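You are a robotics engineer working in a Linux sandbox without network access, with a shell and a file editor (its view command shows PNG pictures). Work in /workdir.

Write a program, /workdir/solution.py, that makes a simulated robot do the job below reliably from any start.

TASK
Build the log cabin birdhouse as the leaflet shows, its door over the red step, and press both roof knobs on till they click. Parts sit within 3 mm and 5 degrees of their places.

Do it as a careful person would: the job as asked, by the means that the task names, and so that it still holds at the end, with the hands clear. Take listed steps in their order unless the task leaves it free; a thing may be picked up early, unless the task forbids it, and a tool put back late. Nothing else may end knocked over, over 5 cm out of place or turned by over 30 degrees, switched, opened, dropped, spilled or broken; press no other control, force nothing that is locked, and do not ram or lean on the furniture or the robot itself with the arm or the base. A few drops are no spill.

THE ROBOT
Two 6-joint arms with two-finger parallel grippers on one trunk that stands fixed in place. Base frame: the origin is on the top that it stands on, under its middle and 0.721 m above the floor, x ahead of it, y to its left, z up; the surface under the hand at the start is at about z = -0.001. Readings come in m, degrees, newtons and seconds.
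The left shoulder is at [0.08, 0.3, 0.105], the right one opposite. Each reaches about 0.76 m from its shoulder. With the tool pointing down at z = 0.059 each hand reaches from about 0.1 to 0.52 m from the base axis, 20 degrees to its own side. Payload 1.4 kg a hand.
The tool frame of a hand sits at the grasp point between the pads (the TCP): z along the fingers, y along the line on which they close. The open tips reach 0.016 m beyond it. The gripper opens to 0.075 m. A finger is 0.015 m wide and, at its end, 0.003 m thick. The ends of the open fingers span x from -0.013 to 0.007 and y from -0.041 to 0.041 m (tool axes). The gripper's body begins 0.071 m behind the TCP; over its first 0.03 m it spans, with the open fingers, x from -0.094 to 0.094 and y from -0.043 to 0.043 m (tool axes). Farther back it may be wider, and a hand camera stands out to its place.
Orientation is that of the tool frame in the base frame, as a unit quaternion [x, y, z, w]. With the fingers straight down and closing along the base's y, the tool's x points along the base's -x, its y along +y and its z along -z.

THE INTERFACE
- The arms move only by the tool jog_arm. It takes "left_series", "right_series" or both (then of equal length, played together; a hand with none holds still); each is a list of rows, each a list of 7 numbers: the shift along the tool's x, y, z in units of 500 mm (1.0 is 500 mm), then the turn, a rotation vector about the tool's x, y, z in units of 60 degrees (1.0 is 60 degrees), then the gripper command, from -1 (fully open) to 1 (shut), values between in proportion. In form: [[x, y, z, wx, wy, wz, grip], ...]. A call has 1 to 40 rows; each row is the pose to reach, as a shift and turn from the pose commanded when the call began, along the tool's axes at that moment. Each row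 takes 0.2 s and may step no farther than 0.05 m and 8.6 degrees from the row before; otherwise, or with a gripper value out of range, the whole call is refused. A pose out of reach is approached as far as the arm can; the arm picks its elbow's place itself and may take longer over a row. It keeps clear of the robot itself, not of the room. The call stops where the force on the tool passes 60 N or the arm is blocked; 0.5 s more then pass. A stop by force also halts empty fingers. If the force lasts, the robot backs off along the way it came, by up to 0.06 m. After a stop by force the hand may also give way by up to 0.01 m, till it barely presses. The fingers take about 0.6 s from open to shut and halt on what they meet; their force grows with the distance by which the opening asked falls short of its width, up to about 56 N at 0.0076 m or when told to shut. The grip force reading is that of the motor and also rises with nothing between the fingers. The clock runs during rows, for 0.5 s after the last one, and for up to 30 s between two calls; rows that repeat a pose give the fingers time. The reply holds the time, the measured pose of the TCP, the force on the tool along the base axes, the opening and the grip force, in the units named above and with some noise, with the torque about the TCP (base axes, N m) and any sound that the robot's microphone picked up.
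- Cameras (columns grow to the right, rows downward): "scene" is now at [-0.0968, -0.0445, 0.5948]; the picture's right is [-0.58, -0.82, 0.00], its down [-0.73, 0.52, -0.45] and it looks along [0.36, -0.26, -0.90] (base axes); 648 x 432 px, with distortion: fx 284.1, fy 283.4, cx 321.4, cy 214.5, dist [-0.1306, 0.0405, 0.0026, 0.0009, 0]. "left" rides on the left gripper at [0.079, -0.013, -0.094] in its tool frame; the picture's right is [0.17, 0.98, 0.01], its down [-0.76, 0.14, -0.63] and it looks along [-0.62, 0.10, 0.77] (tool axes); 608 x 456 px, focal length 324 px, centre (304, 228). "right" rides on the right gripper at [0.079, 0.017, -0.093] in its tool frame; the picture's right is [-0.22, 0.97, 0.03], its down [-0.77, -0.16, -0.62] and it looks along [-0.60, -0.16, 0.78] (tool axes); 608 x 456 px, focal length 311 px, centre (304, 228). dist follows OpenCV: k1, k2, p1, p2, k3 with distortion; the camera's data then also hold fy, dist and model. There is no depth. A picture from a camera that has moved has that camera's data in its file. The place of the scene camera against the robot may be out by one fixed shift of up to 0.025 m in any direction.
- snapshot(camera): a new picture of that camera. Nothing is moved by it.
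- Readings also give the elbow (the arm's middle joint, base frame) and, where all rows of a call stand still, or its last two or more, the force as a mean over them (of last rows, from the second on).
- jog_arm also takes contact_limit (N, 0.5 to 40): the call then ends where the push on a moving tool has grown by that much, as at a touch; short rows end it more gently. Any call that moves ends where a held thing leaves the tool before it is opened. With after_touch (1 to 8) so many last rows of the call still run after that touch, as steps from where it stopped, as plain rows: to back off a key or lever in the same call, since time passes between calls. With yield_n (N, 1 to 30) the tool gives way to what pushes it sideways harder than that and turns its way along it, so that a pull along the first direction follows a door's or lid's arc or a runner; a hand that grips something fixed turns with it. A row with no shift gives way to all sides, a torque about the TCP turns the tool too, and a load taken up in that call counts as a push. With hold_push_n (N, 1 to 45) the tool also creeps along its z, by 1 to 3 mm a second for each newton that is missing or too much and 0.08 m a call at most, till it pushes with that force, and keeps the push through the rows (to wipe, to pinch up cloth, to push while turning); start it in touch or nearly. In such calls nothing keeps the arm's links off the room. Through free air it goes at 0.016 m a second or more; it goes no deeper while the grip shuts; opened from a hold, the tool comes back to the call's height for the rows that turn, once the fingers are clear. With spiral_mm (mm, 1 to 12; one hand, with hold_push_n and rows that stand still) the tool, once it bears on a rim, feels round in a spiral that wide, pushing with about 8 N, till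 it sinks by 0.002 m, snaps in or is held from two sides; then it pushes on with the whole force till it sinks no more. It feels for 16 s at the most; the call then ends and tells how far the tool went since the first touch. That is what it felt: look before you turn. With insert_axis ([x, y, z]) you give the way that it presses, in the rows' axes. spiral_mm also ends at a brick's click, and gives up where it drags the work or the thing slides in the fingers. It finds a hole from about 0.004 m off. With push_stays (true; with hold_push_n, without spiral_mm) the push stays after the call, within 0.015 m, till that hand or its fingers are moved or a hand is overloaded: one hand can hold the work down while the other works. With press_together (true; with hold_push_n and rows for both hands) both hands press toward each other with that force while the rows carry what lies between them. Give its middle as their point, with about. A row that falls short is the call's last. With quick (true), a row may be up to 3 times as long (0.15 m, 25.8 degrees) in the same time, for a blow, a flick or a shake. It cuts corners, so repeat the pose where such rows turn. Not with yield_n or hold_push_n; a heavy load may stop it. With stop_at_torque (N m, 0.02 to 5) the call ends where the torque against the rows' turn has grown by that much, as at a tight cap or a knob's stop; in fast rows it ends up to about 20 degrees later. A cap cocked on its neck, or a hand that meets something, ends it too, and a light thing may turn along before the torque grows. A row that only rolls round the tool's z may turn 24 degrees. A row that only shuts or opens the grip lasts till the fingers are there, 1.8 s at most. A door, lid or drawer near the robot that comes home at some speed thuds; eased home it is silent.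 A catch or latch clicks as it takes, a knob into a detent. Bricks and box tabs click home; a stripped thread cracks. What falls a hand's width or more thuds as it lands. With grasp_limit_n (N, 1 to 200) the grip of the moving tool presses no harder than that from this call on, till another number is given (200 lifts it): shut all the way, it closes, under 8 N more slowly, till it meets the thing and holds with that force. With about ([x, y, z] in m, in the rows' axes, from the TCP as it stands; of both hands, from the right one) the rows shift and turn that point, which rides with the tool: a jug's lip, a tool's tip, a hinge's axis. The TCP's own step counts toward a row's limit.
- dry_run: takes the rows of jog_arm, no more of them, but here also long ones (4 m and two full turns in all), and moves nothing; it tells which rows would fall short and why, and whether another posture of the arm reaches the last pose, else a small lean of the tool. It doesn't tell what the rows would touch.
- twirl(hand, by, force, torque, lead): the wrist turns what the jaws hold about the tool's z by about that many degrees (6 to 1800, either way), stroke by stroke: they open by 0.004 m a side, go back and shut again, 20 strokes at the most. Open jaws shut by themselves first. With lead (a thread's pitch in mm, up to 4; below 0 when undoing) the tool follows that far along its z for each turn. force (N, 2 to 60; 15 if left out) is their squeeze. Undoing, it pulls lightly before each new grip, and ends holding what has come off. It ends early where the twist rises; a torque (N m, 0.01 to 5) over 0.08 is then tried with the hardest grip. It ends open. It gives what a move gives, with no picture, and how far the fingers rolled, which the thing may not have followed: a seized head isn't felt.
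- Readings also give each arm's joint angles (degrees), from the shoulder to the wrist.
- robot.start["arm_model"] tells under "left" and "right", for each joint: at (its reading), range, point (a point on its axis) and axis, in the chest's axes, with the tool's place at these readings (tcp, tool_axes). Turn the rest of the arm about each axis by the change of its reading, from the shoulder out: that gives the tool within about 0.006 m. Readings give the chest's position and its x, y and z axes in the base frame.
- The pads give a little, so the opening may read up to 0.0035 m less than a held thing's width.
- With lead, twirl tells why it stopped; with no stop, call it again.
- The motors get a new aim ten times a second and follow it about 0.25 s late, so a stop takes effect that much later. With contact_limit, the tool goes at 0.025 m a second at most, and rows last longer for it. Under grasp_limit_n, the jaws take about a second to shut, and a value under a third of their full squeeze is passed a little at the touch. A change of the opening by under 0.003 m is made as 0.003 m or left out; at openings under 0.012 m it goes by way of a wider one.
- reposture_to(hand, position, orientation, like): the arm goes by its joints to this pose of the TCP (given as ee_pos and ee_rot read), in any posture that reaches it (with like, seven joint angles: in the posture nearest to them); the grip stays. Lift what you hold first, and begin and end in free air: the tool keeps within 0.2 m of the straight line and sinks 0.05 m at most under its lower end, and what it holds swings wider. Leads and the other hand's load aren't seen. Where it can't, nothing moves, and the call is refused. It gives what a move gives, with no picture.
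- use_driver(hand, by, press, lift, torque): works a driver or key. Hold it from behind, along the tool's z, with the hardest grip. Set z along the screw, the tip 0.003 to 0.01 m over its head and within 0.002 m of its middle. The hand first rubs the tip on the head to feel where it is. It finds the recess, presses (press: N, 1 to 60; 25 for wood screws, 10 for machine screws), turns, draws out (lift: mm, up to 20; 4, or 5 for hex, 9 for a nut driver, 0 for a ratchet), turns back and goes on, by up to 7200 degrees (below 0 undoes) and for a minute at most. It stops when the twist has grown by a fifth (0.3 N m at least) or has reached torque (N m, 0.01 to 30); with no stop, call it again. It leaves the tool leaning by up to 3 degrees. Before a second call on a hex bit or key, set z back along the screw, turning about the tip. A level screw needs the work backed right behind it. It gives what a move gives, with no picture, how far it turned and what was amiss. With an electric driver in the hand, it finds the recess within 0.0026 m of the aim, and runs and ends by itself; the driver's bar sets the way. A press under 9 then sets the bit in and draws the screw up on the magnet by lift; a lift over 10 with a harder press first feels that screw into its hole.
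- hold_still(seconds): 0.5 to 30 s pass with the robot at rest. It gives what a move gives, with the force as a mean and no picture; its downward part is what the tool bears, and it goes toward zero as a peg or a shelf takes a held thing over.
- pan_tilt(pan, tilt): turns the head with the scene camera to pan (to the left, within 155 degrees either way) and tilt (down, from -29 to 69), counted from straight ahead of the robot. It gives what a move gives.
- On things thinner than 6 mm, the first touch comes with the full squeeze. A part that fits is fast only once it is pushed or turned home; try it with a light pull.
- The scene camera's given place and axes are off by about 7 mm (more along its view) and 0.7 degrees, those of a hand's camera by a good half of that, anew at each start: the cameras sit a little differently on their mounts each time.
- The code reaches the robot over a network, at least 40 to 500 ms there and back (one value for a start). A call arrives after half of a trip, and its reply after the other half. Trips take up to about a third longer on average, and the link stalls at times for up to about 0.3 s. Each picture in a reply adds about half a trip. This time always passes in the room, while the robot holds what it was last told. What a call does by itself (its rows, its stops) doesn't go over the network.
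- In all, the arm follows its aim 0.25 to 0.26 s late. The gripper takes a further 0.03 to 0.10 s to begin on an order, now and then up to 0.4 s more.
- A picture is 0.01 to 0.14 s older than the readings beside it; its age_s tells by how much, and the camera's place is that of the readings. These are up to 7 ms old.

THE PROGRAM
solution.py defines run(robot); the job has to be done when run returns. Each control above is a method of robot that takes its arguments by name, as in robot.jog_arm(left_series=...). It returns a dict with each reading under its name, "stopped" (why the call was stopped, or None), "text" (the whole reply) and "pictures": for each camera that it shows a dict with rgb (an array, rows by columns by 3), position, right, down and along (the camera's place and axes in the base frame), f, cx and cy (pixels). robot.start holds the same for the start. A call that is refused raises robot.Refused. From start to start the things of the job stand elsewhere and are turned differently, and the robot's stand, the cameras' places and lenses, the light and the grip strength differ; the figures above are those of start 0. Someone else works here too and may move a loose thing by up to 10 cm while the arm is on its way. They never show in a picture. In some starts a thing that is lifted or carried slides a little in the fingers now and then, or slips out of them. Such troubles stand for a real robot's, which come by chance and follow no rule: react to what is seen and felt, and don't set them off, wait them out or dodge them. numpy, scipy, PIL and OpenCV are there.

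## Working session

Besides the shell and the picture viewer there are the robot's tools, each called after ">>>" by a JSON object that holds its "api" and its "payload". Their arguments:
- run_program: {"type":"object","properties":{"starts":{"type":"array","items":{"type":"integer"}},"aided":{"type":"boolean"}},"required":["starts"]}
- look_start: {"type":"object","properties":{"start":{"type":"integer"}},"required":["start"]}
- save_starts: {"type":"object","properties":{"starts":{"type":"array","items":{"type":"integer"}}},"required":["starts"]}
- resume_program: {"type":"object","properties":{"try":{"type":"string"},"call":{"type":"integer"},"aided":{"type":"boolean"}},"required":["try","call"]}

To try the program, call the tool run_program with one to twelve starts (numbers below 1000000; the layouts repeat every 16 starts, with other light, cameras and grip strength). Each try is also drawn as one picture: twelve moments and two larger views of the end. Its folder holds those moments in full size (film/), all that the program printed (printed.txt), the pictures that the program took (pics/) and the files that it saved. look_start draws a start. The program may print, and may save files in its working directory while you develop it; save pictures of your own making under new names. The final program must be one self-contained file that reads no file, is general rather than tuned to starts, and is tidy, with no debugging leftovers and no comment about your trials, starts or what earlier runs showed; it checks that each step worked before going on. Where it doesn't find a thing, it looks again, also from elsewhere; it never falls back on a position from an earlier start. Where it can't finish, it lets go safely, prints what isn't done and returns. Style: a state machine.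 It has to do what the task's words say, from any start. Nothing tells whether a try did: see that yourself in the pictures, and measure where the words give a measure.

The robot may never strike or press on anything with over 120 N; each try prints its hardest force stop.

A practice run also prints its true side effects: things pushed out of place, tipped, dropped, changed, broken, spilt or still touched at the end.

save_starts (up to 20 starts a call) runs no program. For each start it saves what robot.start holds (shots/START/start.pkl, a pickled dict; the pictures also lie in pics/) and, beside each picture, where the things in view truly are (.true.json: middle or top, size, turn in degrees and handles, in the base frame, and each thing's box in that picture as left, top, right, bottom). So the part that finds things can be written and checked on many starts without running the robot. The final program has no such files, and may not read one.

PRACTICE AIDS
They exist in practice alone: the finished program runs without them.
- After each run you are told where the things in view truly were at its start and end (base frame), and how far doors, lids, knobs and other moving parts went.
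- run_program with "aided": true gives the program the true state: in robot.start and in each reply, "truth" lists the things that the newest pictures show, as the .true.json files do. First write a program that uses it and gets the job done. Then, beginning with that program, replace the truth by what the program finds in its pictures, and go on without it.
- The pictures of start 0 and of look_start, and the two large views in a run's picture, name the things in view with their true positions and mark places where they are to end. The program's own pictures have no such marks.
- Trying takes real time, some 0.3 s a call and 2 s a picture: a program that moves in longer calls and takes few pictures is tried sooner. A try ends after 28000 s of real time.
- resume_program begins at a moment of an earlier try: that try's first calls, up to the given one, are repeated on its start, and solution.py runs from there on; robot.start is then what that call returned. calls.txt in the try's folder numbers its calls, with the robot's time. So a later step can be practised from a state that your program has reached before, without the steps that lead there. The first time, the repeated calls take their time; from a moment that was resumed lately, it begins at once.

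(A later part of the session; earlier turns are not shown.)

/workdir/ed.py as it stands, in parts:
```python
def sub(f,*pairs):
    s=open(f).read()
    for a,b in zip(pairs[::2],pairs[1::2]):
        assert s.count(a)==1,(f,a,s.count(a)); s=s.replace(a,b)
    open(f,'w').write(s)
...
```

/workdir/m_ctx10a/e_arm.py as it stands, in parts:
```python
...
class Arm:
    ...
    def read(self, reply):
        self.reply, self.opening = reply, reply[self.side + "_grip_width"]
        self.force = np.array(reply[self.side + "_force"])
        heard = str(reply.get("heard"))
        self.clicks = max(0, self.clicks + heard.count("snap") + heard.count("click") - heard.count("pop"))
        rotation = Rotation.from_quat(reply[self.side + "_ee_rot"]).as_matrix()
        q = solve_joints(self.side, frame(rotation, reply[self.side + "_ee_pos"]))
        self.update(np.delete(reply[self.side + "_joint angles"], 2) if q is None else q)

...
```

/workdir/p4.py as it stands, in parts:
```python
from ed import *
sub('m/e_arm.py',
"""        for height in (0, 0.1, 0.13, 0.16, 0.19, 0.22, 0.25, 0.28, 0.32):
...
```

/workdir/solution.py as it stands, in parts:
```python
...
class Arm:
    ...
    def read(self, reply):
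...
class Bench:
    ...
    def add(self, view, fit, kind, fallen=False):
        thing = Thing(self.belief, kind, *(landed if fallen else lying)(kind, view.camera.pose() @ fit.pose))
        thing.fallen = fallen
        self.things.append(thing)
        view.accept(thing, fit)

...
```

```bash
cd /workdir; cat m/f_find.py m/g_bench.py | grep -v '#dev$'
```

```text
# ------------------------------------------------------------------------ finding loose things

TILE = 0.16


class Template:
    """What a thing looks like at a pose (camera frame); it scores copies of itself moved a little."""

    def __init__(self, picture, kind, pose):
        self.picture, self.kind = picture, kind
        outline = Outline(picture, kind.shape, pose, whole=True)
        points, normals = transform(pose, outline.points), outline.normals
        few = np.linspace(0, len(outline) - 1, 48).astype(int)
        self.edges, self.normals = points[few].astype(np.float32), normals[few]
        self.inside = transform(pose, kind.painted).astype(np.float32)
        if kind.plain:
            depth, back = pose[2, 3], inverse(pose)
            aside = np.c_[normals, np.zeros(len(normals))] * max(0.0035, 2.2 * depth / picture.focal)
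            around = np.vstack([points + aside, points - aside])
            free = ~kind.shape.hides(transform(back, 2 * around), back[:3, 3])
            x, y = np.vstack([outline.points - kind.middle] * 2)[free][:, picture.level_axes(pose)].T
            sectors = np.round(np.arctan2(y / np.abs(y).max(), x / np.abs(x).max()) / np.pi * 3.999).astype(int) % 8
            groups = [around[free][sectors == sector] for sector in np.unique(sectors)]
            self.around = np.array([group[np.linspace(0, len(group) - 1, 5).astype(int)] for group in groups], np.float32)

    def edge_scores(self, moves, slack):
        return self.picture.edge_score(self.picture.project(self.edges + moves[:, None]), self.normals, slack).mean(1)

    def contrasts(self, moves):
        """From 0 to 1: how well the thing is of one colour that differs from all sides of it."""
        picture = self.picture
        inside, around = (picture.project(points + moves[:, None]) for points in (self.inside, self.around.reshape(-1, 3)))
        shown = picture.contains(inside) + 1e-6
        shown /= shown.sum(1, keepdims=True)
        tones = sample(picture.tones, inside)
        colour = (tones * shown[..., None]).sum(1, keepdims=True)
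        uneven = (norm(tones - colour) ** 2 * shown).sum(1, keepdims=True)
        apart = norm(sample(picture.tones, around) - colour) ** 2
        sides = np.where(picture.contains(around), apart / (apart + 0.08 ** 2 + 4 * uneven), 0.4)
        sides = sides.reshape(len(moves), -1, 5).mean(2)
        return (sides.mean(1) + sides.min(1)) / 2


def stands_out(picture, fit, kind):
    """A knob has few edges, so its colour has to bear a fit out."""
    return kind is not KNOB or (Template(picture, kind, fit.pose).contrasts(np.zeros((1, 3)))[0] > 0.7 and
                                picture.painted(picture.project(transform(fit.pose, kind.painted)), kind.paint).mean() > 0.6)


def propose(view, kind, attitude, reach, most):
    """World poses, best first, at which a thing that lies in that attitude would match the picture."""
    picture, back, centre = view.picture, inverse(view.camera.pose()), view.camera.position()
    radius = norm(transform(attitude, kind.shape.points)[:, :2]).max()
    step = np.clip(radius / 17, 0.002, 0.008)
    steps = np.arange(-TILE / 2, TILE / 2, step)
    offsets = np.array([(x, y, 0) for x in steps for y in steps], np.float32)
    moves = offsets @ back[:3, :3].T.astype(np.float32)
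    period = 360 if lean(attitude) else kind.period
    yaws = np.arange(0, period, np.degrees(0.9 * step / radius)) if period else [0]
    tiles = np.arange(-np.ceil(reach / TILE), np.ceil(reach / TILE) + 1) * TILE
    found = []
    for x, y in itertools.product(centre[0] + tiles, centre[1] + tiles):
        middle = np.array([x, y, attitude[2, 3]])
        places = middle + offsets
        shown = np.flatnonzero(picture.contains(picture.project(transform(back, places))) & in_reach(places, kind)
                               & (norm(places[:, :2] - centre[:2]) < reach))
        slack = max(1, round(0.55 * step * picture.focal / norm(middle - centre)))
        for yaw in yaws if len(shown) else ():
            pose = back @ shift(x, y) @ turn(Z, yaw) @ attitude
            spots = transform(pose, kind.painted).astype(np.float32)
            paint = picture.painted(picture.project(spots + moves[shown, None]), kind.paint).mean(1)
            likely, paint = shown[paint > 0.6], paint[paint > 0.6]
            if len(likely) == 0:
                continue
            origin = moves[likely[norm(moves[likely] - moves[likely].mean(0)).argmin()]]
            template = Template(picture, kind, shift(*origin) @ pose)
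            scores = template.edge_scores(moves[likely] - origin, slack) + 0.2 * (paint - 1)
            best = np.argsort(-scores)[:120]
            likely, scores = likely[best], scores[best]
            if kind.plain:
                scores = (scores + template.contrasts(moves[likely] - origin)) / 2
            found += [(scores[i], *places[likely[i], :2], yaw) for i in np.argsort(-scores)[:12] if scores[i] > 0.4]
    proposals = []
    for _, x, y, yaw in sorted(found, reverse=True)[:1500]:
        pose = shift(x, y) @ turn(Z, yaw)
        if len(proposals) < most and not any(alike(pose, other, kind, period) for other in proposals):
            proposals.append(pose)
    return [pose @ attitude for pose in proposals]


def in_reach(places, kind):
    """Which places are worth searching: those that the arms can get at or run into."""
    right, left = (norm(places[..., :2] - SHOULDER[side][:2]) for side in ("right", "left"))
    return right < 0.33 if kind is LEAFLET else (right < 0.66) | (left < 0.5)


def alike(a, b, kind, period):
    """Whether two poses of a thing are so near that only one can be true."""
    along, across = np.abs((inverse(a) @ b)[:2, 3])
    turned = (heading(a) - heading(b) + period / 2) % period - period / 2 if period else 0
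    return across < 0.012 and along < max(0.012, 0.4 * kind.shape.points[:, 0].max()) and abs(turned) < 12


# -------------------------------------------------------------------------------- the bench

BALL = np.vstack([placed(circle(1, 8), axis, 0) for axis in (X, Y, Z)])
TRAY_FLOOR, UNSEEN_HEIGHT = 0.006, 0.104


def joined(bodies):
    """One shape of several bodies, in the frame of the first."""
    whole, back = Shape(), inverse(bodies[0].pose())
    for body in bodies:
        whole.include(body.kind.shape, back @ body.pose())
    return whole


def lying(kind, pose):
    """A first pose and its errors for a thing that lies on the table or on a tray."""
    ground, level, tilt = {FLOOR: (0, 0.1, 0.05), LEAFLET: (0, 4, 2), ROOF: (0.005, 4, 2),
                           KNOB: (0.003, 3, 0.5)}.get(kind, (TRAY_FLOOR, 2, 0.7))
    return shift(z=ground + kind.rest) @ flattened(pose), spread([40, 40, level], [tilt, tilt, 8])


def landed(kind, pose):
    """The same for a part that has fallen: a small one most likely rests on one of its faces."""
    yaw, pitch, roll = Rotation.from_matrix(pose[:3, :3]).as_euler("ZYX", degrees=True)
    if kind in TALL:
        return pose, spread([40, 40, 8], 8)
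    roll = np.sign(roll) * min(kind.rolls, key=lambda face: abs(face - abs(roll)))
    rotation = turn(Z, yaw) @ turn(Y, pitch * (kind in LOGS)) @ turn(X, roll)
    return shift(*pose[:3, 3]) @ rotation, spread(10, [2, 6, 6] if roll or kind in LOGS else 1)


class Bench:
    """The robot and all that is known about the things on the table."""

    def __init__(self, robot):
        self.robot, self.belief = robot, Belief()
        self.base = Body(self.belief, WORLD, shift(z=0.005), spread([0, 0, 4], [0.15, 0.15, 0]))
        self.right, self.left = self.arms = [Arm(robot, side, self.base) for side in ("right", "left")]
        head = Body(self.belief, self.base, np.eye(4), spread(11, 0))
        self.eye = Body(self.belief, head, np.eye(4), spread(6, 0.6))
        self.things, self.hints, self.upset = [], [], set()

    # What is known

    @property
    def house(self):
        return next(iter(self.loose(FLOOR)), None)

    @property
    def mounted(self):
        """The parts of the house, from the bottom up."""
        return sorted((thing for thing in self.things if isinstance(thing.parent, Thing)), key=lambda part: part.nominal[2, 3])

    def loose(self, *kinds):
        return [thing for thing in self.things if thing.parent is WORLD and thing.kind in kinds]

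    def missing(self, kinds):
        return [kind for kind in kinds if sum(thing.kind is kind for thing in self.things) < kind.count]

    def forget(self, thing):
        """Strikes a thing off and notes where to look for it; after a fall it may have been knocked over."""
        self.things.remove(thing)
        self.hints.append((1.0, thing.kind, thing.pose()))
        if self.upset:
            self.upset.add(thing.kind)

    def jostle(self, share=1.0):
        """Allows for a touch: the house may have slid on the table, and each part on those below it."""
        self.house.loosen(share * spread([0.4, 0.4, 0], [0, 0, 0.25]))
        parts, play = self.mounted, share * spread([0.22, 0.22, 0], [0, 0, 0.12])
        for first in range(len(parts)):
            self.belief.loosen_together({part: adjoint(inverse(part.local())) * play for part in parts[first:]})

    def relief(self, *without, ground=None):
        """The heights of all but some things; while a tall part is missing, it may be anywhere."""
        clouds = [thing.cloud(0.003) for thing in self.things if thing not in without and not isinstance(thing.parent, Arm)]
        clouds += [placed(circle(radius, 150), Z, 0.065) + shoulder
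                   for shoulder in SHOULDER.values() for radius in np.arange(0.055, 0, -0.003)]
        return Relief(clouds, UNSEEN_HEIGHT * bool(self.missing(TALL)) if ground is None else ground)

    def strays(self):
        """The fallen parts that have toppled or lie on other things, from the top down."""
        strays = []
        for part in self.loose(*PARTS):
            if part.fallen:
                points = part.cloud(0.005)
                under = self.relief(part, ground=0).under(points)
                if lean(part.pose()) > 10 or np.mean((under > 0.008) & (under < points[:, 2] + 0.003)) > 0.03:
                    strays.append(part)
        return sorted(strays, key=lambda part: -part.cloud(0.005)[:, 2].min())

    # Taking pictures

    def mask_robot(self, view, looking=None):
        back = inverse(view.camera.pose()) @ self.base.pose()
        view.picture.cover(transform(back, (POLE[:, None] + 0.025 * BALL).reshape(-1, 3)))
        for arm in self.arms:
            frames = link_frames(arm.side, arm.q)
            joints = [SHOULDER[arm.side] * [1, 1, 0.3], *(link[:3, 3] for link in frames[:4]),
                      transform(frames[4], np.array([-0.03, 0, -0.04]))]
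            for a, b in list(zip(joints, joints[1:]))[:1 if arm is looking else None]:
                view.picture.cover(transform(back, (np.linspace(a, b, 5)[:, None] + 0.045 * BALL).reshape(-1, 3)))
        return view

    def look(self, arm):
        """A picture of an arm's camera."""
        return self.mask_robot(arm.look(self.things), arm)

    def overview(self, *pan_tilt):
        """A picture of the scene camera, after turning the head if angles are given."""
        if pan_tilt:
            self.robot.pan_tilt(pan=pan_tilt[0], tilt=pan_tilt[1])
            self.eye.loosen(spread(1, 0.3))
        data = self.robot.snapshot(camera="scene")["pictures"]["scene"]
        self.eye.nominal = camera_pose(data)
        return self.mask_robot(View(data, self.eye, self.things))

    # Reading pictures

    def measure_house(self, view):
        whole = [self.house] + self.mounted
        if len(whole) == 1:
            return view.measure(self.house)
        fit = view.measure(self.house, joined(whole), view.screens(whole), spread(1.5, 1))
        if fit:
            view.measure(self.house, floor=spread(0.3, 0.25))
        return fit

    def confirm(self, view, part):
        """Measures a loose part from near by; forgets it if it isn't there or lies otherwise."""
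        fit = view.find(part)
        if not (fit and fit.is_clear()):
            part.loosen(spread([12, 9, 1], [1, 1, 5]))
            farther = view.find(part)
            fit = farther if farther and farther.is_clear() else fit
        if fit and self.likelier(view, fit, part.kind, view.screens([part]))[0] is fit:
            view.accept(part, fit)
            return True
        self.forget(part)
        return False

    def likelier(self, view, fit, kind, screens=()):
        """A fit and its kind, or those of the other kind of log or of a rolled one, if they suit the picture better."""
        if kind not in LOGS:
            return fit, kind
        guesses = [(LOGS[kind is LONG_LOG], fit.pose, spread([9, 2, 2.5], 1))]
        for roll in (45, 90, 135) if self.upset else ():
            twins = [fit.pose @ turn(X, roll), fit.pose @ turn(X, roll - 180)]
            guesses.append((kind, max(twins, key=lambda pose: view.picture.up @ pose[:3, 2]), spread(1, [3, 1, 1])))
        fits = [(fit, kind)] + [(locate(view.picture, other.shape, pose, np.diag(sigmas ** 2), screens), other)
                                for other, pose, sigmas in guesses]
        return max(fits, key=lambda pair: pair[0].score + pair[0].match)

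    def register(self, view, skip=None):
        """Measures the known things in a view, and forgets those that it clearly shows to be gone."""
        kinds = PARTS if view.hand else (FLOOR, ROOF, GABLE, KNOB)
        near = [thing for thing in self.loose(*kinds) if thing is not skip and view.distance(thing) < (0.5 if view.hand else 1)]
        shares = {thing: view.outline(thing).share for thing in near}
        shown = sorted((thing for thing in near if shares[thing] > 0.3), key=lambda thing: kinds.index(thing.kind))
        if len(shown) > 1 and np.sqrt(np.trace(self.belief.predict(shown[0], view.camera)[1][:3, :3])) > 0.012:
            whole = shown + self.mounted * (self.house in shown)
            view.measure(shown[0], joined(whole), view.screens(whole), spread(3, 1))
        for thing in shown:
            fit = self.measure_house(view) if thing is self.house else view.measure(thing)
            if fit and thing.kind is GABLE:
                self.mark_door(view, thing, fit)
            elif not fit and shares[thing] > 0.75 and view.distance(thing) < 0.36 and thing is not self.house:
                self.forget(thing)

    def mark_door(self, view, gable, fit):
        """Notes how clearly a door's rim shows on a gable, if one of its faces is in sight."""
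        eye = inverse(fit.pose)[:3, 3] - [0, 0, 0.03]
        rim = Outline(view.picture, DOOR, fit.pose, [(GABLE.shape, fit.pose)] + view.screens([gable]))
        if len(rim) > 20 and (abs(eye[1]) - 0.01) / norm(eye) ** 2 > 1:
            offsets, strengths = view.picture.edges_across(rim.pixels, rim.normals, 3)
            gable.door_marks.append((strengths ** 2 / (strengths ** 2 + 0.04 ** 2) * np.exp(-offsets ** 2 / 3)).max(1).mean())

    def sightings(self, view, kind):
        """Fits, with their kind, of upright things to what is not yet known in a view."""
        picture, back, blind = view.picture, inverse(view.camera.pose()), view.picture.blind
        view.cover_hand()
        for thing in self.things:
            for hull in thing.kind.shape.hulls if thing.cloud(0.01)[:, 2].max() > kind.height - 0.005 else ():
                picture.cover(transform(back @ thing.pose(), hull.points))
        poses = propose(view, kind, shift(z=0.004 + kind.rest), 0.4 if view.hand else 0.9, kind.count + 2)
        fits = [locate(picture, kind.shape, back @ pose, np.diag(spread([5, 4, 3], [1, 1, 2.5]) ** 2)) for pose in poses]
        picture.blind = blind
        least = 0.1 if kind is LEAFLET else 0.35
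        return [(fit, kind) for fit in fits if fit.is_likely(least) and stands_out(picture, fit, kind)]

    def fallen_sightings(self, view, kind):
        """The same for parts that may lie in any way, and on top of others."""
        picture, back, blind, hand = view.picture, inverse(view.camera.pose()), view.picture.blind, view.hand_screen()
        view.cover_hand()
        for thing in self.things:
            picture.cover_edges(view.outline(thing).pixels)
        top = max(part.cloud(0.01)[:, 2].max() for part in [self.house] + self.mounted if part.kind in (FLOOR, *LOGS))
        poses = [back @ pose for ground, roll in itertools.product(np.arange(0.008, top + 0.01, 0.028), kind.rolls)
                 for pose in propose(view, kind, shift(z=ground) @ kind.attitude(roll), 0.32, 3)]
        explained, picture.blind = picture.blind, blind
        found, relief = [], self.relief(ground=0)
        for pose in poses:
            ray = np.r_[inverse(pose)[:3, 3] * 0.045, 0, 0, 0]
            covariance = np.diag(spread(3, [12, 4, 4]) ** 2) + np.outer(ray, ray)
            fit = locate(picture, kind.shape, pose, covariance, hand)
            if fit.merit > 0.3:
                found.append(self.likelier(view, locate(picture, kind.shape, fit.pose, 0.4 * covariance, hand), kind, hand))

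        def plausible(fit, kind):
            points = transform(view.camera.pose() @ fit.pose, kind.shape.cloud(0.005))
            return (fit.is_likely(0.35) and fit.score > 0.68 and stands_out(picture, fit, kind)
                    and points[:, 2].min() > -0.01 and relief.gap(points, 0) < 0.016
                    and explained.take(picture.cells(fit.outline.pixels)).mean() < 0.6)

        return [sighting for sighting in found if plausible(*sighting)]

    def find_leaflet(self, view):
        """Maps the leaflet's stand, so that the arms keep clear of it."""
        fit = max((fit for fit, _ in self.sightings(view, LEAFLET)), key=lambda fit: fit.score, default=None)
        if fit and fit.score > 0.65:
            self.add(view, fit, LEAFLET)

    def add(self, view, fit, kind, fallen=False):
        thing = Thing(self.belief, kind, *(landed if fallen else lying)(kind, view.camera.pose() @ fit.pose))
        thing.fallen = fallen
        self.things.append(thing)
        view.accept(thing, fit)

    def discover(self, view, sure=0.5):
        """Adds the missing things that a view clearly shows, and notes hints of those that it may show."""
        for rivals in [[FLOOR], [ROOF], [GABLE], LOGS, [KNOB]] if view.hand else [[FLOOR], [ROOF], [GABLE], [KNOB]]:
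            fallen = bool(self.upset & set(self.missing(rivals)) and view.hand and self.house)
            if fallen:
                found = [sighting for kind in self.missing(rivals) for sighting in self.fallen_sightings(view, kind)]
            else:
                found = [sighting for kind in rivals if self.missing(rivals) for sighting in self.sightings(view, kind)]
            claimed = []
            found.sort(key=lambda pair: -pair[0].merit - fallen * pair[0].score - 0.06 * len(self.missing([pair[1]])))
            for fit, kind in found:
                pose = view.camera.pose() @ fit.pose
                if self.taken(kind, pose, claimed):
                    continue
                claimed.append(transform(pose, kind.shape.cloud(0.003)))
                doubt = max(0, norm(fit.pose[:3, 3]) - 0.3) if kind in (*LOGS, KNOB) else 0
                if not (fit.is_clear(1.3) and fit.merit > 0.35 if fallen else fit.merit > sure + doubt):
                    self.hints.append((fit.merit, kind, pose))
                    continue
                if len(self.missing(rivals)) > 1:
                    fit, kind = self.likelier(view, fit, kind)
                if self.missing([kind]):
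                    self.add(view, fit, kind, fallen)

    def taken(self, kind, pose, claimed=()):
        """Whether a thing at that pose would lie within something else or behind the leaflet."""
        points = transform(pose, kind.shape.cloud(0.005))
        relief = Relief([np.zeros((1, 3)), *claimed, *(thing.cloud(0.003) for thing in self.things)], 0)
        return (np.mean(relief.under(points) > np.maximum(points[:, 2], 0.008)) > (0.3 if self.upset else 0.15)
                or any((inverse(leaflet.pose()) @ pose)[0, 3] < -0.03 for leaflet in self.loose(LEAFLET)))

    def next_hint(self, kinds):
        """The likeliest place where a missing thing of those kinds may be; None if none is left."""
        self.hints.sort(key=lambda hint: hint[0])
        for hint in self.hints[::-1]:
            _, kind, pose = hint
            if kind in self.missing(kinds) and not self.taken(kind, pose):
                self.hints = [other for other in self.hints if norm((other[2] - pose)[:3, 3]) > 0.03]
                return pose[:3, 3]
        return None
```

```bash
cd /workdir; python - <<'E'
import ast,re,collections
s=open('solution.py').read(); t=ast.parse(s)
cnt=collections.Counter(re.findall(r'[A-Za-z_]\w*',s))
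names=set()
for n in ast.walk(t):
    if isinstance(n,(ast.FunctionDef,ast.ClassDef)): names.add(n.name)
    if isinstance(n,ast.Name) and isinstance(n.ctx,ast.Store): names.add(n.id)
    if isinstance(n,ast.Attribute) and isinstance(n.ctx,ast.Store): names.add(n.attr)
print([n for n in names if cnt[n]<2])
loads={n.attr for n in ast.walk(t) if isinstance(n,ast.Attribute) and isinstance(n.ctx,ast.Load)}
print('attr stored only',{n.attr for n in ast.walk(t) if isinstance(n,ast.Attribute) and isinstance(n.ctx,ast.Store)}-loads)
for f in ast.walk(t):
    if isinstance(f,ast.FunctionDef):
        st={n.id for n in ast.walk(f) if isinstance(n,ast.Name) and isinstance(n.ctx,ast.Store)}|{a.arg for a in f.args.args}
        ld={n.id for n in ast.walk(f) if isinstance(n,ast.Name) and isinstance(n.ctx,ast.Load)}
        u=st-ld-{'_','self'}
        if u: print(f.name,u)
E
grep -n "#" solution.py | grep -v "^[0-9]*:# ---" | head -30; grep -v '#dev$' m/h_plans.py
```

```text
['__len__', '__getitem__']
attr stored only {'reply', 'force'}
979:    # Readings and the model
1042:    # Planning
1137:    # Moving
1439:    # What is known
1488:    # Taking pictures
1514:    # Reading pictures
1922:    # The house
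1945:    # Getting about
2023:    # States that look round
2133:    # States that build
2412:    # States for when things go wrong, and the last one


# --------------------------------------------------------------------------------- planning

FINGER_END = FINGER.hulls[0].points
FINGERTIP = np.array([0.004, 0, 0.0158])
CLEARANCE = 0.013
MOST_TILT = 7.5
PITCHES = (0, 3.5, -3.5, 7, -7, 14, -14, 21, -21, 28, -28)


def grasp_pose(kind, offset, pitch, tilt=0):
    """The tool in the frame of a part: offset along it toward the camera, pitched, and tilted about it."""
    tool = turn(X, 180) @ turn(Y, pitch)
    middle = transform(tool, np.array([-0.002, 0, 0.009]))
    level = kind.tips + 0.00022 * abs(tilt) - transform(tool, FINGER_END)[:, 2].min()
    return turn(X, tilt) @ shift(offset - middle[0], 0, level) @ tool


def grasps(kind, arm, tilts=(0,)):
    """Grasps with their costs; upright ones that let the camera see the near seat are best."""
    options = []
    for (rank, offset), pitch, tilt in itertools.product(enumerate(kind.offsets), PITCHES, tilts):
        grasp = grasp_pose(kind, offset, pitch, tilt)
        corner = transform(inverse(grasp @ arm.camera.local()), kind.seats[-1] * [1, 1, 0] + [0.012, 0, 0.008])
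        unseen = kind is not KNOB and corner[1] / corner[2] < -arm.half_view
        options.append(((abs(pitch) + abs(tilt)) / 10 + rank / 3 + unseen, grasp))
    return options


def pressing_pose(arm, knob):
    """The shut fingers on a knob, leant so that the wrist has room to give way under the push."""
    x, y, _ = arm.outward(knob.position())
    top = shift(*knob.position()) @ shift(z=KNOB.height) @ turn(Z, np.degrees(np.arctan2(y, x))) @ TOOL_DOWN
    choices = []
    for pitch in range(6, 33, 2):
        pose = top @ turn(Y, -pitch) @ shift(*-FINGERTIP)
        q, above = arm.angles_for(pose), arm.angles_for(shift(z=0.008) @ pose, 2)
        if q is not None and above is not None:
            choices.append((max(arm.bearing(q, FINGERTIP, 45)[3], 85) + (pitch / 14) ** 3, pitch, pose))
    if not choices:
        raise Setback("a knob is out of reach")
    return min(choices)[2]


def yaws(kind):
    """The turns of a part that make no difference."""
    return range(0, 360, kind.period or 15)


def tool_over(arm, kind, place, grasp, height, margin=0):
    """The tool that holds a part so high over its place; where the wrist can't bend that far, a tall part may tilt."""
    tool = shift(z=height) @ place @ grasp
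    if kind not in TALL:
        return tool
    pivot = transform(place, kind.seats.mean(0)) - [0, 0, np.clip(kind.travel - height, 0, 0.022) / 2]
    leant = arm.leaning(tool, pivot, MOST_TILT - margin + 300 * max(height, 0), place[:3, 0], max(margin, 1.2))
    return tool if leant is None else leant


def awkwardness(arm, low, high, relief, opening, margin=2.5):
    """The cost of coming down from one tool pose to another; None if the arm can't."""
    angles = [arm.angles_for(pose, margin) for pose in (low, high)]
    if any(q is None for q in angles) or not all(arm.fits(pose, relief, opening) for pose in (low, high)):
        return None
    room = min(arm.pole_room(q, opening) for q in angles)
    if room < 0.002 or not arm.links_fit(angles[0], relief):
        return None
    _, _, elbow, _, _, roll = angles[0]
    cramped = max(0, 0.012 - room) / 0.006 + (relief.gap(transform(low, arm.hand(opening)[1]), 0.018) < 0.01)
    return cramped + abs(roll) / 200 + (max(0, 46 - elbow) / 9) ** 2 + max(0, elbow - 125) / 15


def ways_down(arm, kind, place, grasp, relief, margin=2.5):
    """Costs and turns with which an arm can set a part down at a place."""
    ways = []
    for yaw in yaws(kind):
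        low, high = (tool_over(arm, kind, place @ turn(Z, yaw), grasp, z, margin) for z in (0, kind.travel + 0.008))
        cost = awkwardness(arm, low, high, relief, kind.width + 0.01, margin)
        if cost is not None:
            ways.append((cost + lean(inverse(place @ turn(Z, yaw) @ grasp) @ high) / 5, yaw))
    return ways


class Plan:
    """Which arm takes which part with what grasp, and the spot that it goes to, if not to the house."""

    def __init__(self, cost, arm, part, yaw, grasp, spot=None):
        self.cost, self.arm, self.part, self.yaw, self.grasp, self.spot = cost, arm, part, yaw, grasp, spot
        kind = part.kind
        self.width, self.opening, self.attitude, self.touchable = kind.width, kind.width + CLEARANCE, np.eye(4), [part]
        self.depth = 0.026 if kind is GABLE else kind.height - kind.rest - kind.tips + 0.003

    def pick_pose(self, back=0):
        """The tool at the part, or so far back on its way there."""
        return shift(z=back) @ self.part.pose() @ turn(Z, self.yaw) @ self.grasp

    def misgivings(self):
        """The cost of being like plans that have failed."""
        return sum(2 * np.exp(-norm(to_twist(inverse(failed) @ self.pick_pose()) / spread(20, 30)) ** 2) + 0.5
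                   for side, failed in self.part.failures if side == self.arm.side)


class Rescue(Plan):
    """A plan for a part that lies askew or hemmed in: it is set down in another attitude."""

    def __init__(self, cost, arm, part, yaw, grasp, width, touchable):
        super().__init__(cost, arm, part, yaw, grasp)
        self.width, self.opening, self.touchable = width, width + (0.008 if part.kind in LOGS else CLEARANCE), touchable

    def pick_pose(self, back=0):
        return super().pick_pose() @ shift(z=-back)


def ways_up(arm, part, options, relief):
    """Plans to pick a part with one of these costs and grasps."""
    plans = []
    for (cost, grasp), yaw in itertools.product(options, yaws(part.kind)):
        plan = Plan(cost, arm, part, yaw, grasp)
        extra = awkwardness(arm, plan.pick_pose(), plan.pick_pose(0.03), relief, plan.opening)
        if extra is not None:
            plan.cost += extra + plan.misgivings()
            plans.append(plan)
    return plans


def fitting_grasps(arm, kind, place, relief):
    """The costs and grasps with which an arm can set a part down at a place, if need be near its limits."""
    for margin in (2.5, 1.2):
        ways = [(cost, grasp, ways_down(arm, kind, place, grasp, relief, margin)) for cost, grasp in grasps(kind, arm)]
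        options = [(cost + min(down)[0], grasp) for cost, grasp, down in ways if down]
        if options:
            break
    return options


def cheapest(plans):
    return min(plans, key=lambda plan: plan.cost, default=None)


def best_plan(bench, parts, target, spots):
    """The easiest way to get one of the parts to the target, if need be by way of a free spot."""
    kind, right, relief = parts[0].kind, bench.right, bench.relief()
    options = fitting_grasps(right, kind, target, relief)
    reliefs = {part: bench.relief(part) for part in parts}
    plans = [plan for part in parts for plan in ways_up(right, part, options, reliefs[part])]
    if plans and cheapest(plans).cost < 4:
        return cheapest(plans)
    tilts = (0, 14, -14) if kind in LOGS else (0,)
    picks = [plan for arm in bench.arms for part in parts
             for plan in ways_up(arm, part, grasps(kind, arm, tilts), reliefs[part])]
    picks.sort(key=lambda plan: plan.cost)
    for place in free_places(kind, spots, relief):
        onward = cheapest(ways_up(right, Thing(Belief(), kind, place, np.zeros(6)), options, relief))
        for pick in picks if onward else ():
            down = ways_down(pick.arm, kind, place, pick.grasp, relief)
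            if down:
                cost = (pick.cost + min(down)[0] + onward.cost) / 2 + 3
                plans.append(Plan(cost, pick.arm, pick.part, pick.yaw, pick.grasp, place))
                break
    return cheapest(plans)


def pinches(kind, arm):
    """Costs, grasps and widths: the usual ones, and ones with the fingertips from many sides."""
    tip, options = turn(X, 180) @ shift(z=-0.0113), [(cost, grasp, kind.width) for cost, grasp in grasps(kind, arm)]
    if kind in LOGS:
        end = kind.shape.points[:, 0].max() - 0.008
        return [(abs(x) / 0.04 + abs(pitch) / 15, shift(x) @ turn(X, tilt) @ turn(Y, pitch) @ tip, kind.width)
                for x in (0, 0.022, -0.022, end, -end) for tilt in range(-108, 109, 9) for pitch in (0, 20, -20)]
    if kind is not ROOF:
        height, width = (0.077, 2 * PEG_RADIUS * MM) if kind is GABLE else (0.008, kind.width)
        options += [(2, shift(z=height) @ turn(X, tilt) @ turn(Z, 90) @ tip, width) for tilt in range(-100, 101, 5)]
    return options


def slant(tool):
    """The cost of the tool's lean; a lean of the line on which the fingers close counts most."""
    return (lean(tool @ turn(X, 180)) / 40) ** 2 + ((lean(tool @ turn(X, 90)) - 90) / 18) ** 2


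def rescue_picks(bench, part):
    """The ways to get hold of a part, best first; the fingers may nudge small parts aside."""
    touchable = [part] + bench.loose(*LOGS, KNOB)
    ground = np.clip(part.cloud(0.003)[:, 2].min(), 0, TRAY_FLOOR) - 0.002
    firm, whole = bench.relief(*touchable, ground=ground), bench.relief(part, ground=ground)
    picks = []
    for arm in bench.arms:
        for (cost, grasp, width), yaw in itertools.product(pinches(part.kind, arm), yaws(part.kind)):
            plan = Rescue(cost + (arm is bench.left), arm, part, yaw, grasp, width, touchable)
            low = plan.pick_pose()
            high = arm.nearest(plan.pick_pose(0.03)) if slant(low) < 8 and arm.angles_for(low) is not None else None
            extra = None if high is None else awkwardness(arm, low, high, firm, plan.opening)
            if extra is not None:
                tips = transform(low, arm.hand(plan.opening)[0])
                plan.cost += extra + slant(low) + 2 * plan.misgivings() + 60 * np.mean(whole.under(tips) > tips[:, 2])
                picks.append(plan)
    return sorted(picks, key=lambda plan: plan.cost)


def rescue_plan(bench, part, spots):
    """The easiest way to get a part onto a free spot, as nearly upright as can be."""
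    kind, relief = part.kind, bench.relief(part, ground=TRAY_FLOOR - 0.002)
    places = free_places(kind, spots, relief)
    rolls = {GABLE: (0, 90), KNOB: (0, 12, 22, 90), ROOF: (0,)}.get(kind, (0, 9, 54, 90))
    attitudes = {sign * roll: shift(z=-kind.rest) @ kind.attitude(sign * roll) for roll in rolls for sign in (1, -1)}
    choices = [(pick.cost + abs(roll) / 6 + slant(attitude @ pick.grasp), pick, attitude)
               for pick in rescue_picks(bench, part) for roll, attitude in attitudes.items() if slant(attitude @ pick.grasp) < 4]
    for cost, pick, attitude in sorted(choices, key=lambda choice: choice[0])[:300]:
        ways = [(extra, index) for index, place in enumerate(places)
                for extra, _ in ways_down(pick.arm, kind, place, attitude @ pick.grasp, relief, 4)]
        if ways:
            pick.cost, pick.spot, pick.attitude = cost, places[min(ways)[1]], attitude
            return pick
    return None


def free_places(kind, spots, relief):
    """The poses of a part on those of the spots that have room for it."""
    places, cloud = [spot @ shift(z=kind.rest) for spot in spots], kind.shape.cloud(0.005)
    return [place for place in places if relief.gap(transform(place, cloud), 0.004) > -0.004
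            and relief.gap(transform(place, cloud), 0.014) > -0.025]
```

```bash
cd /workdir; python - <<'E'
from ed import *
sub('m/e_arm.py','''        self.reply, self.opening = reply, reply[self.side + "_grip_width"]
        self.force = np.array(reply[self.side + "_force"])
''','''        self.opening = reply[self.side + "_grip_width"]
        self.reply, self.force = reply, np.array(reply[self.side + "_force"])  #dev
''')
E
python build.py final; grep -n "\.reply\|\.force" solution.py; cp solution.py final_a.py; cp -r m m_ctx10b; md5sum solution.py
```

```text
2467 lines 119 kB
ec5c6f07a300440ca8e81acc70290f4b  solution.py
```

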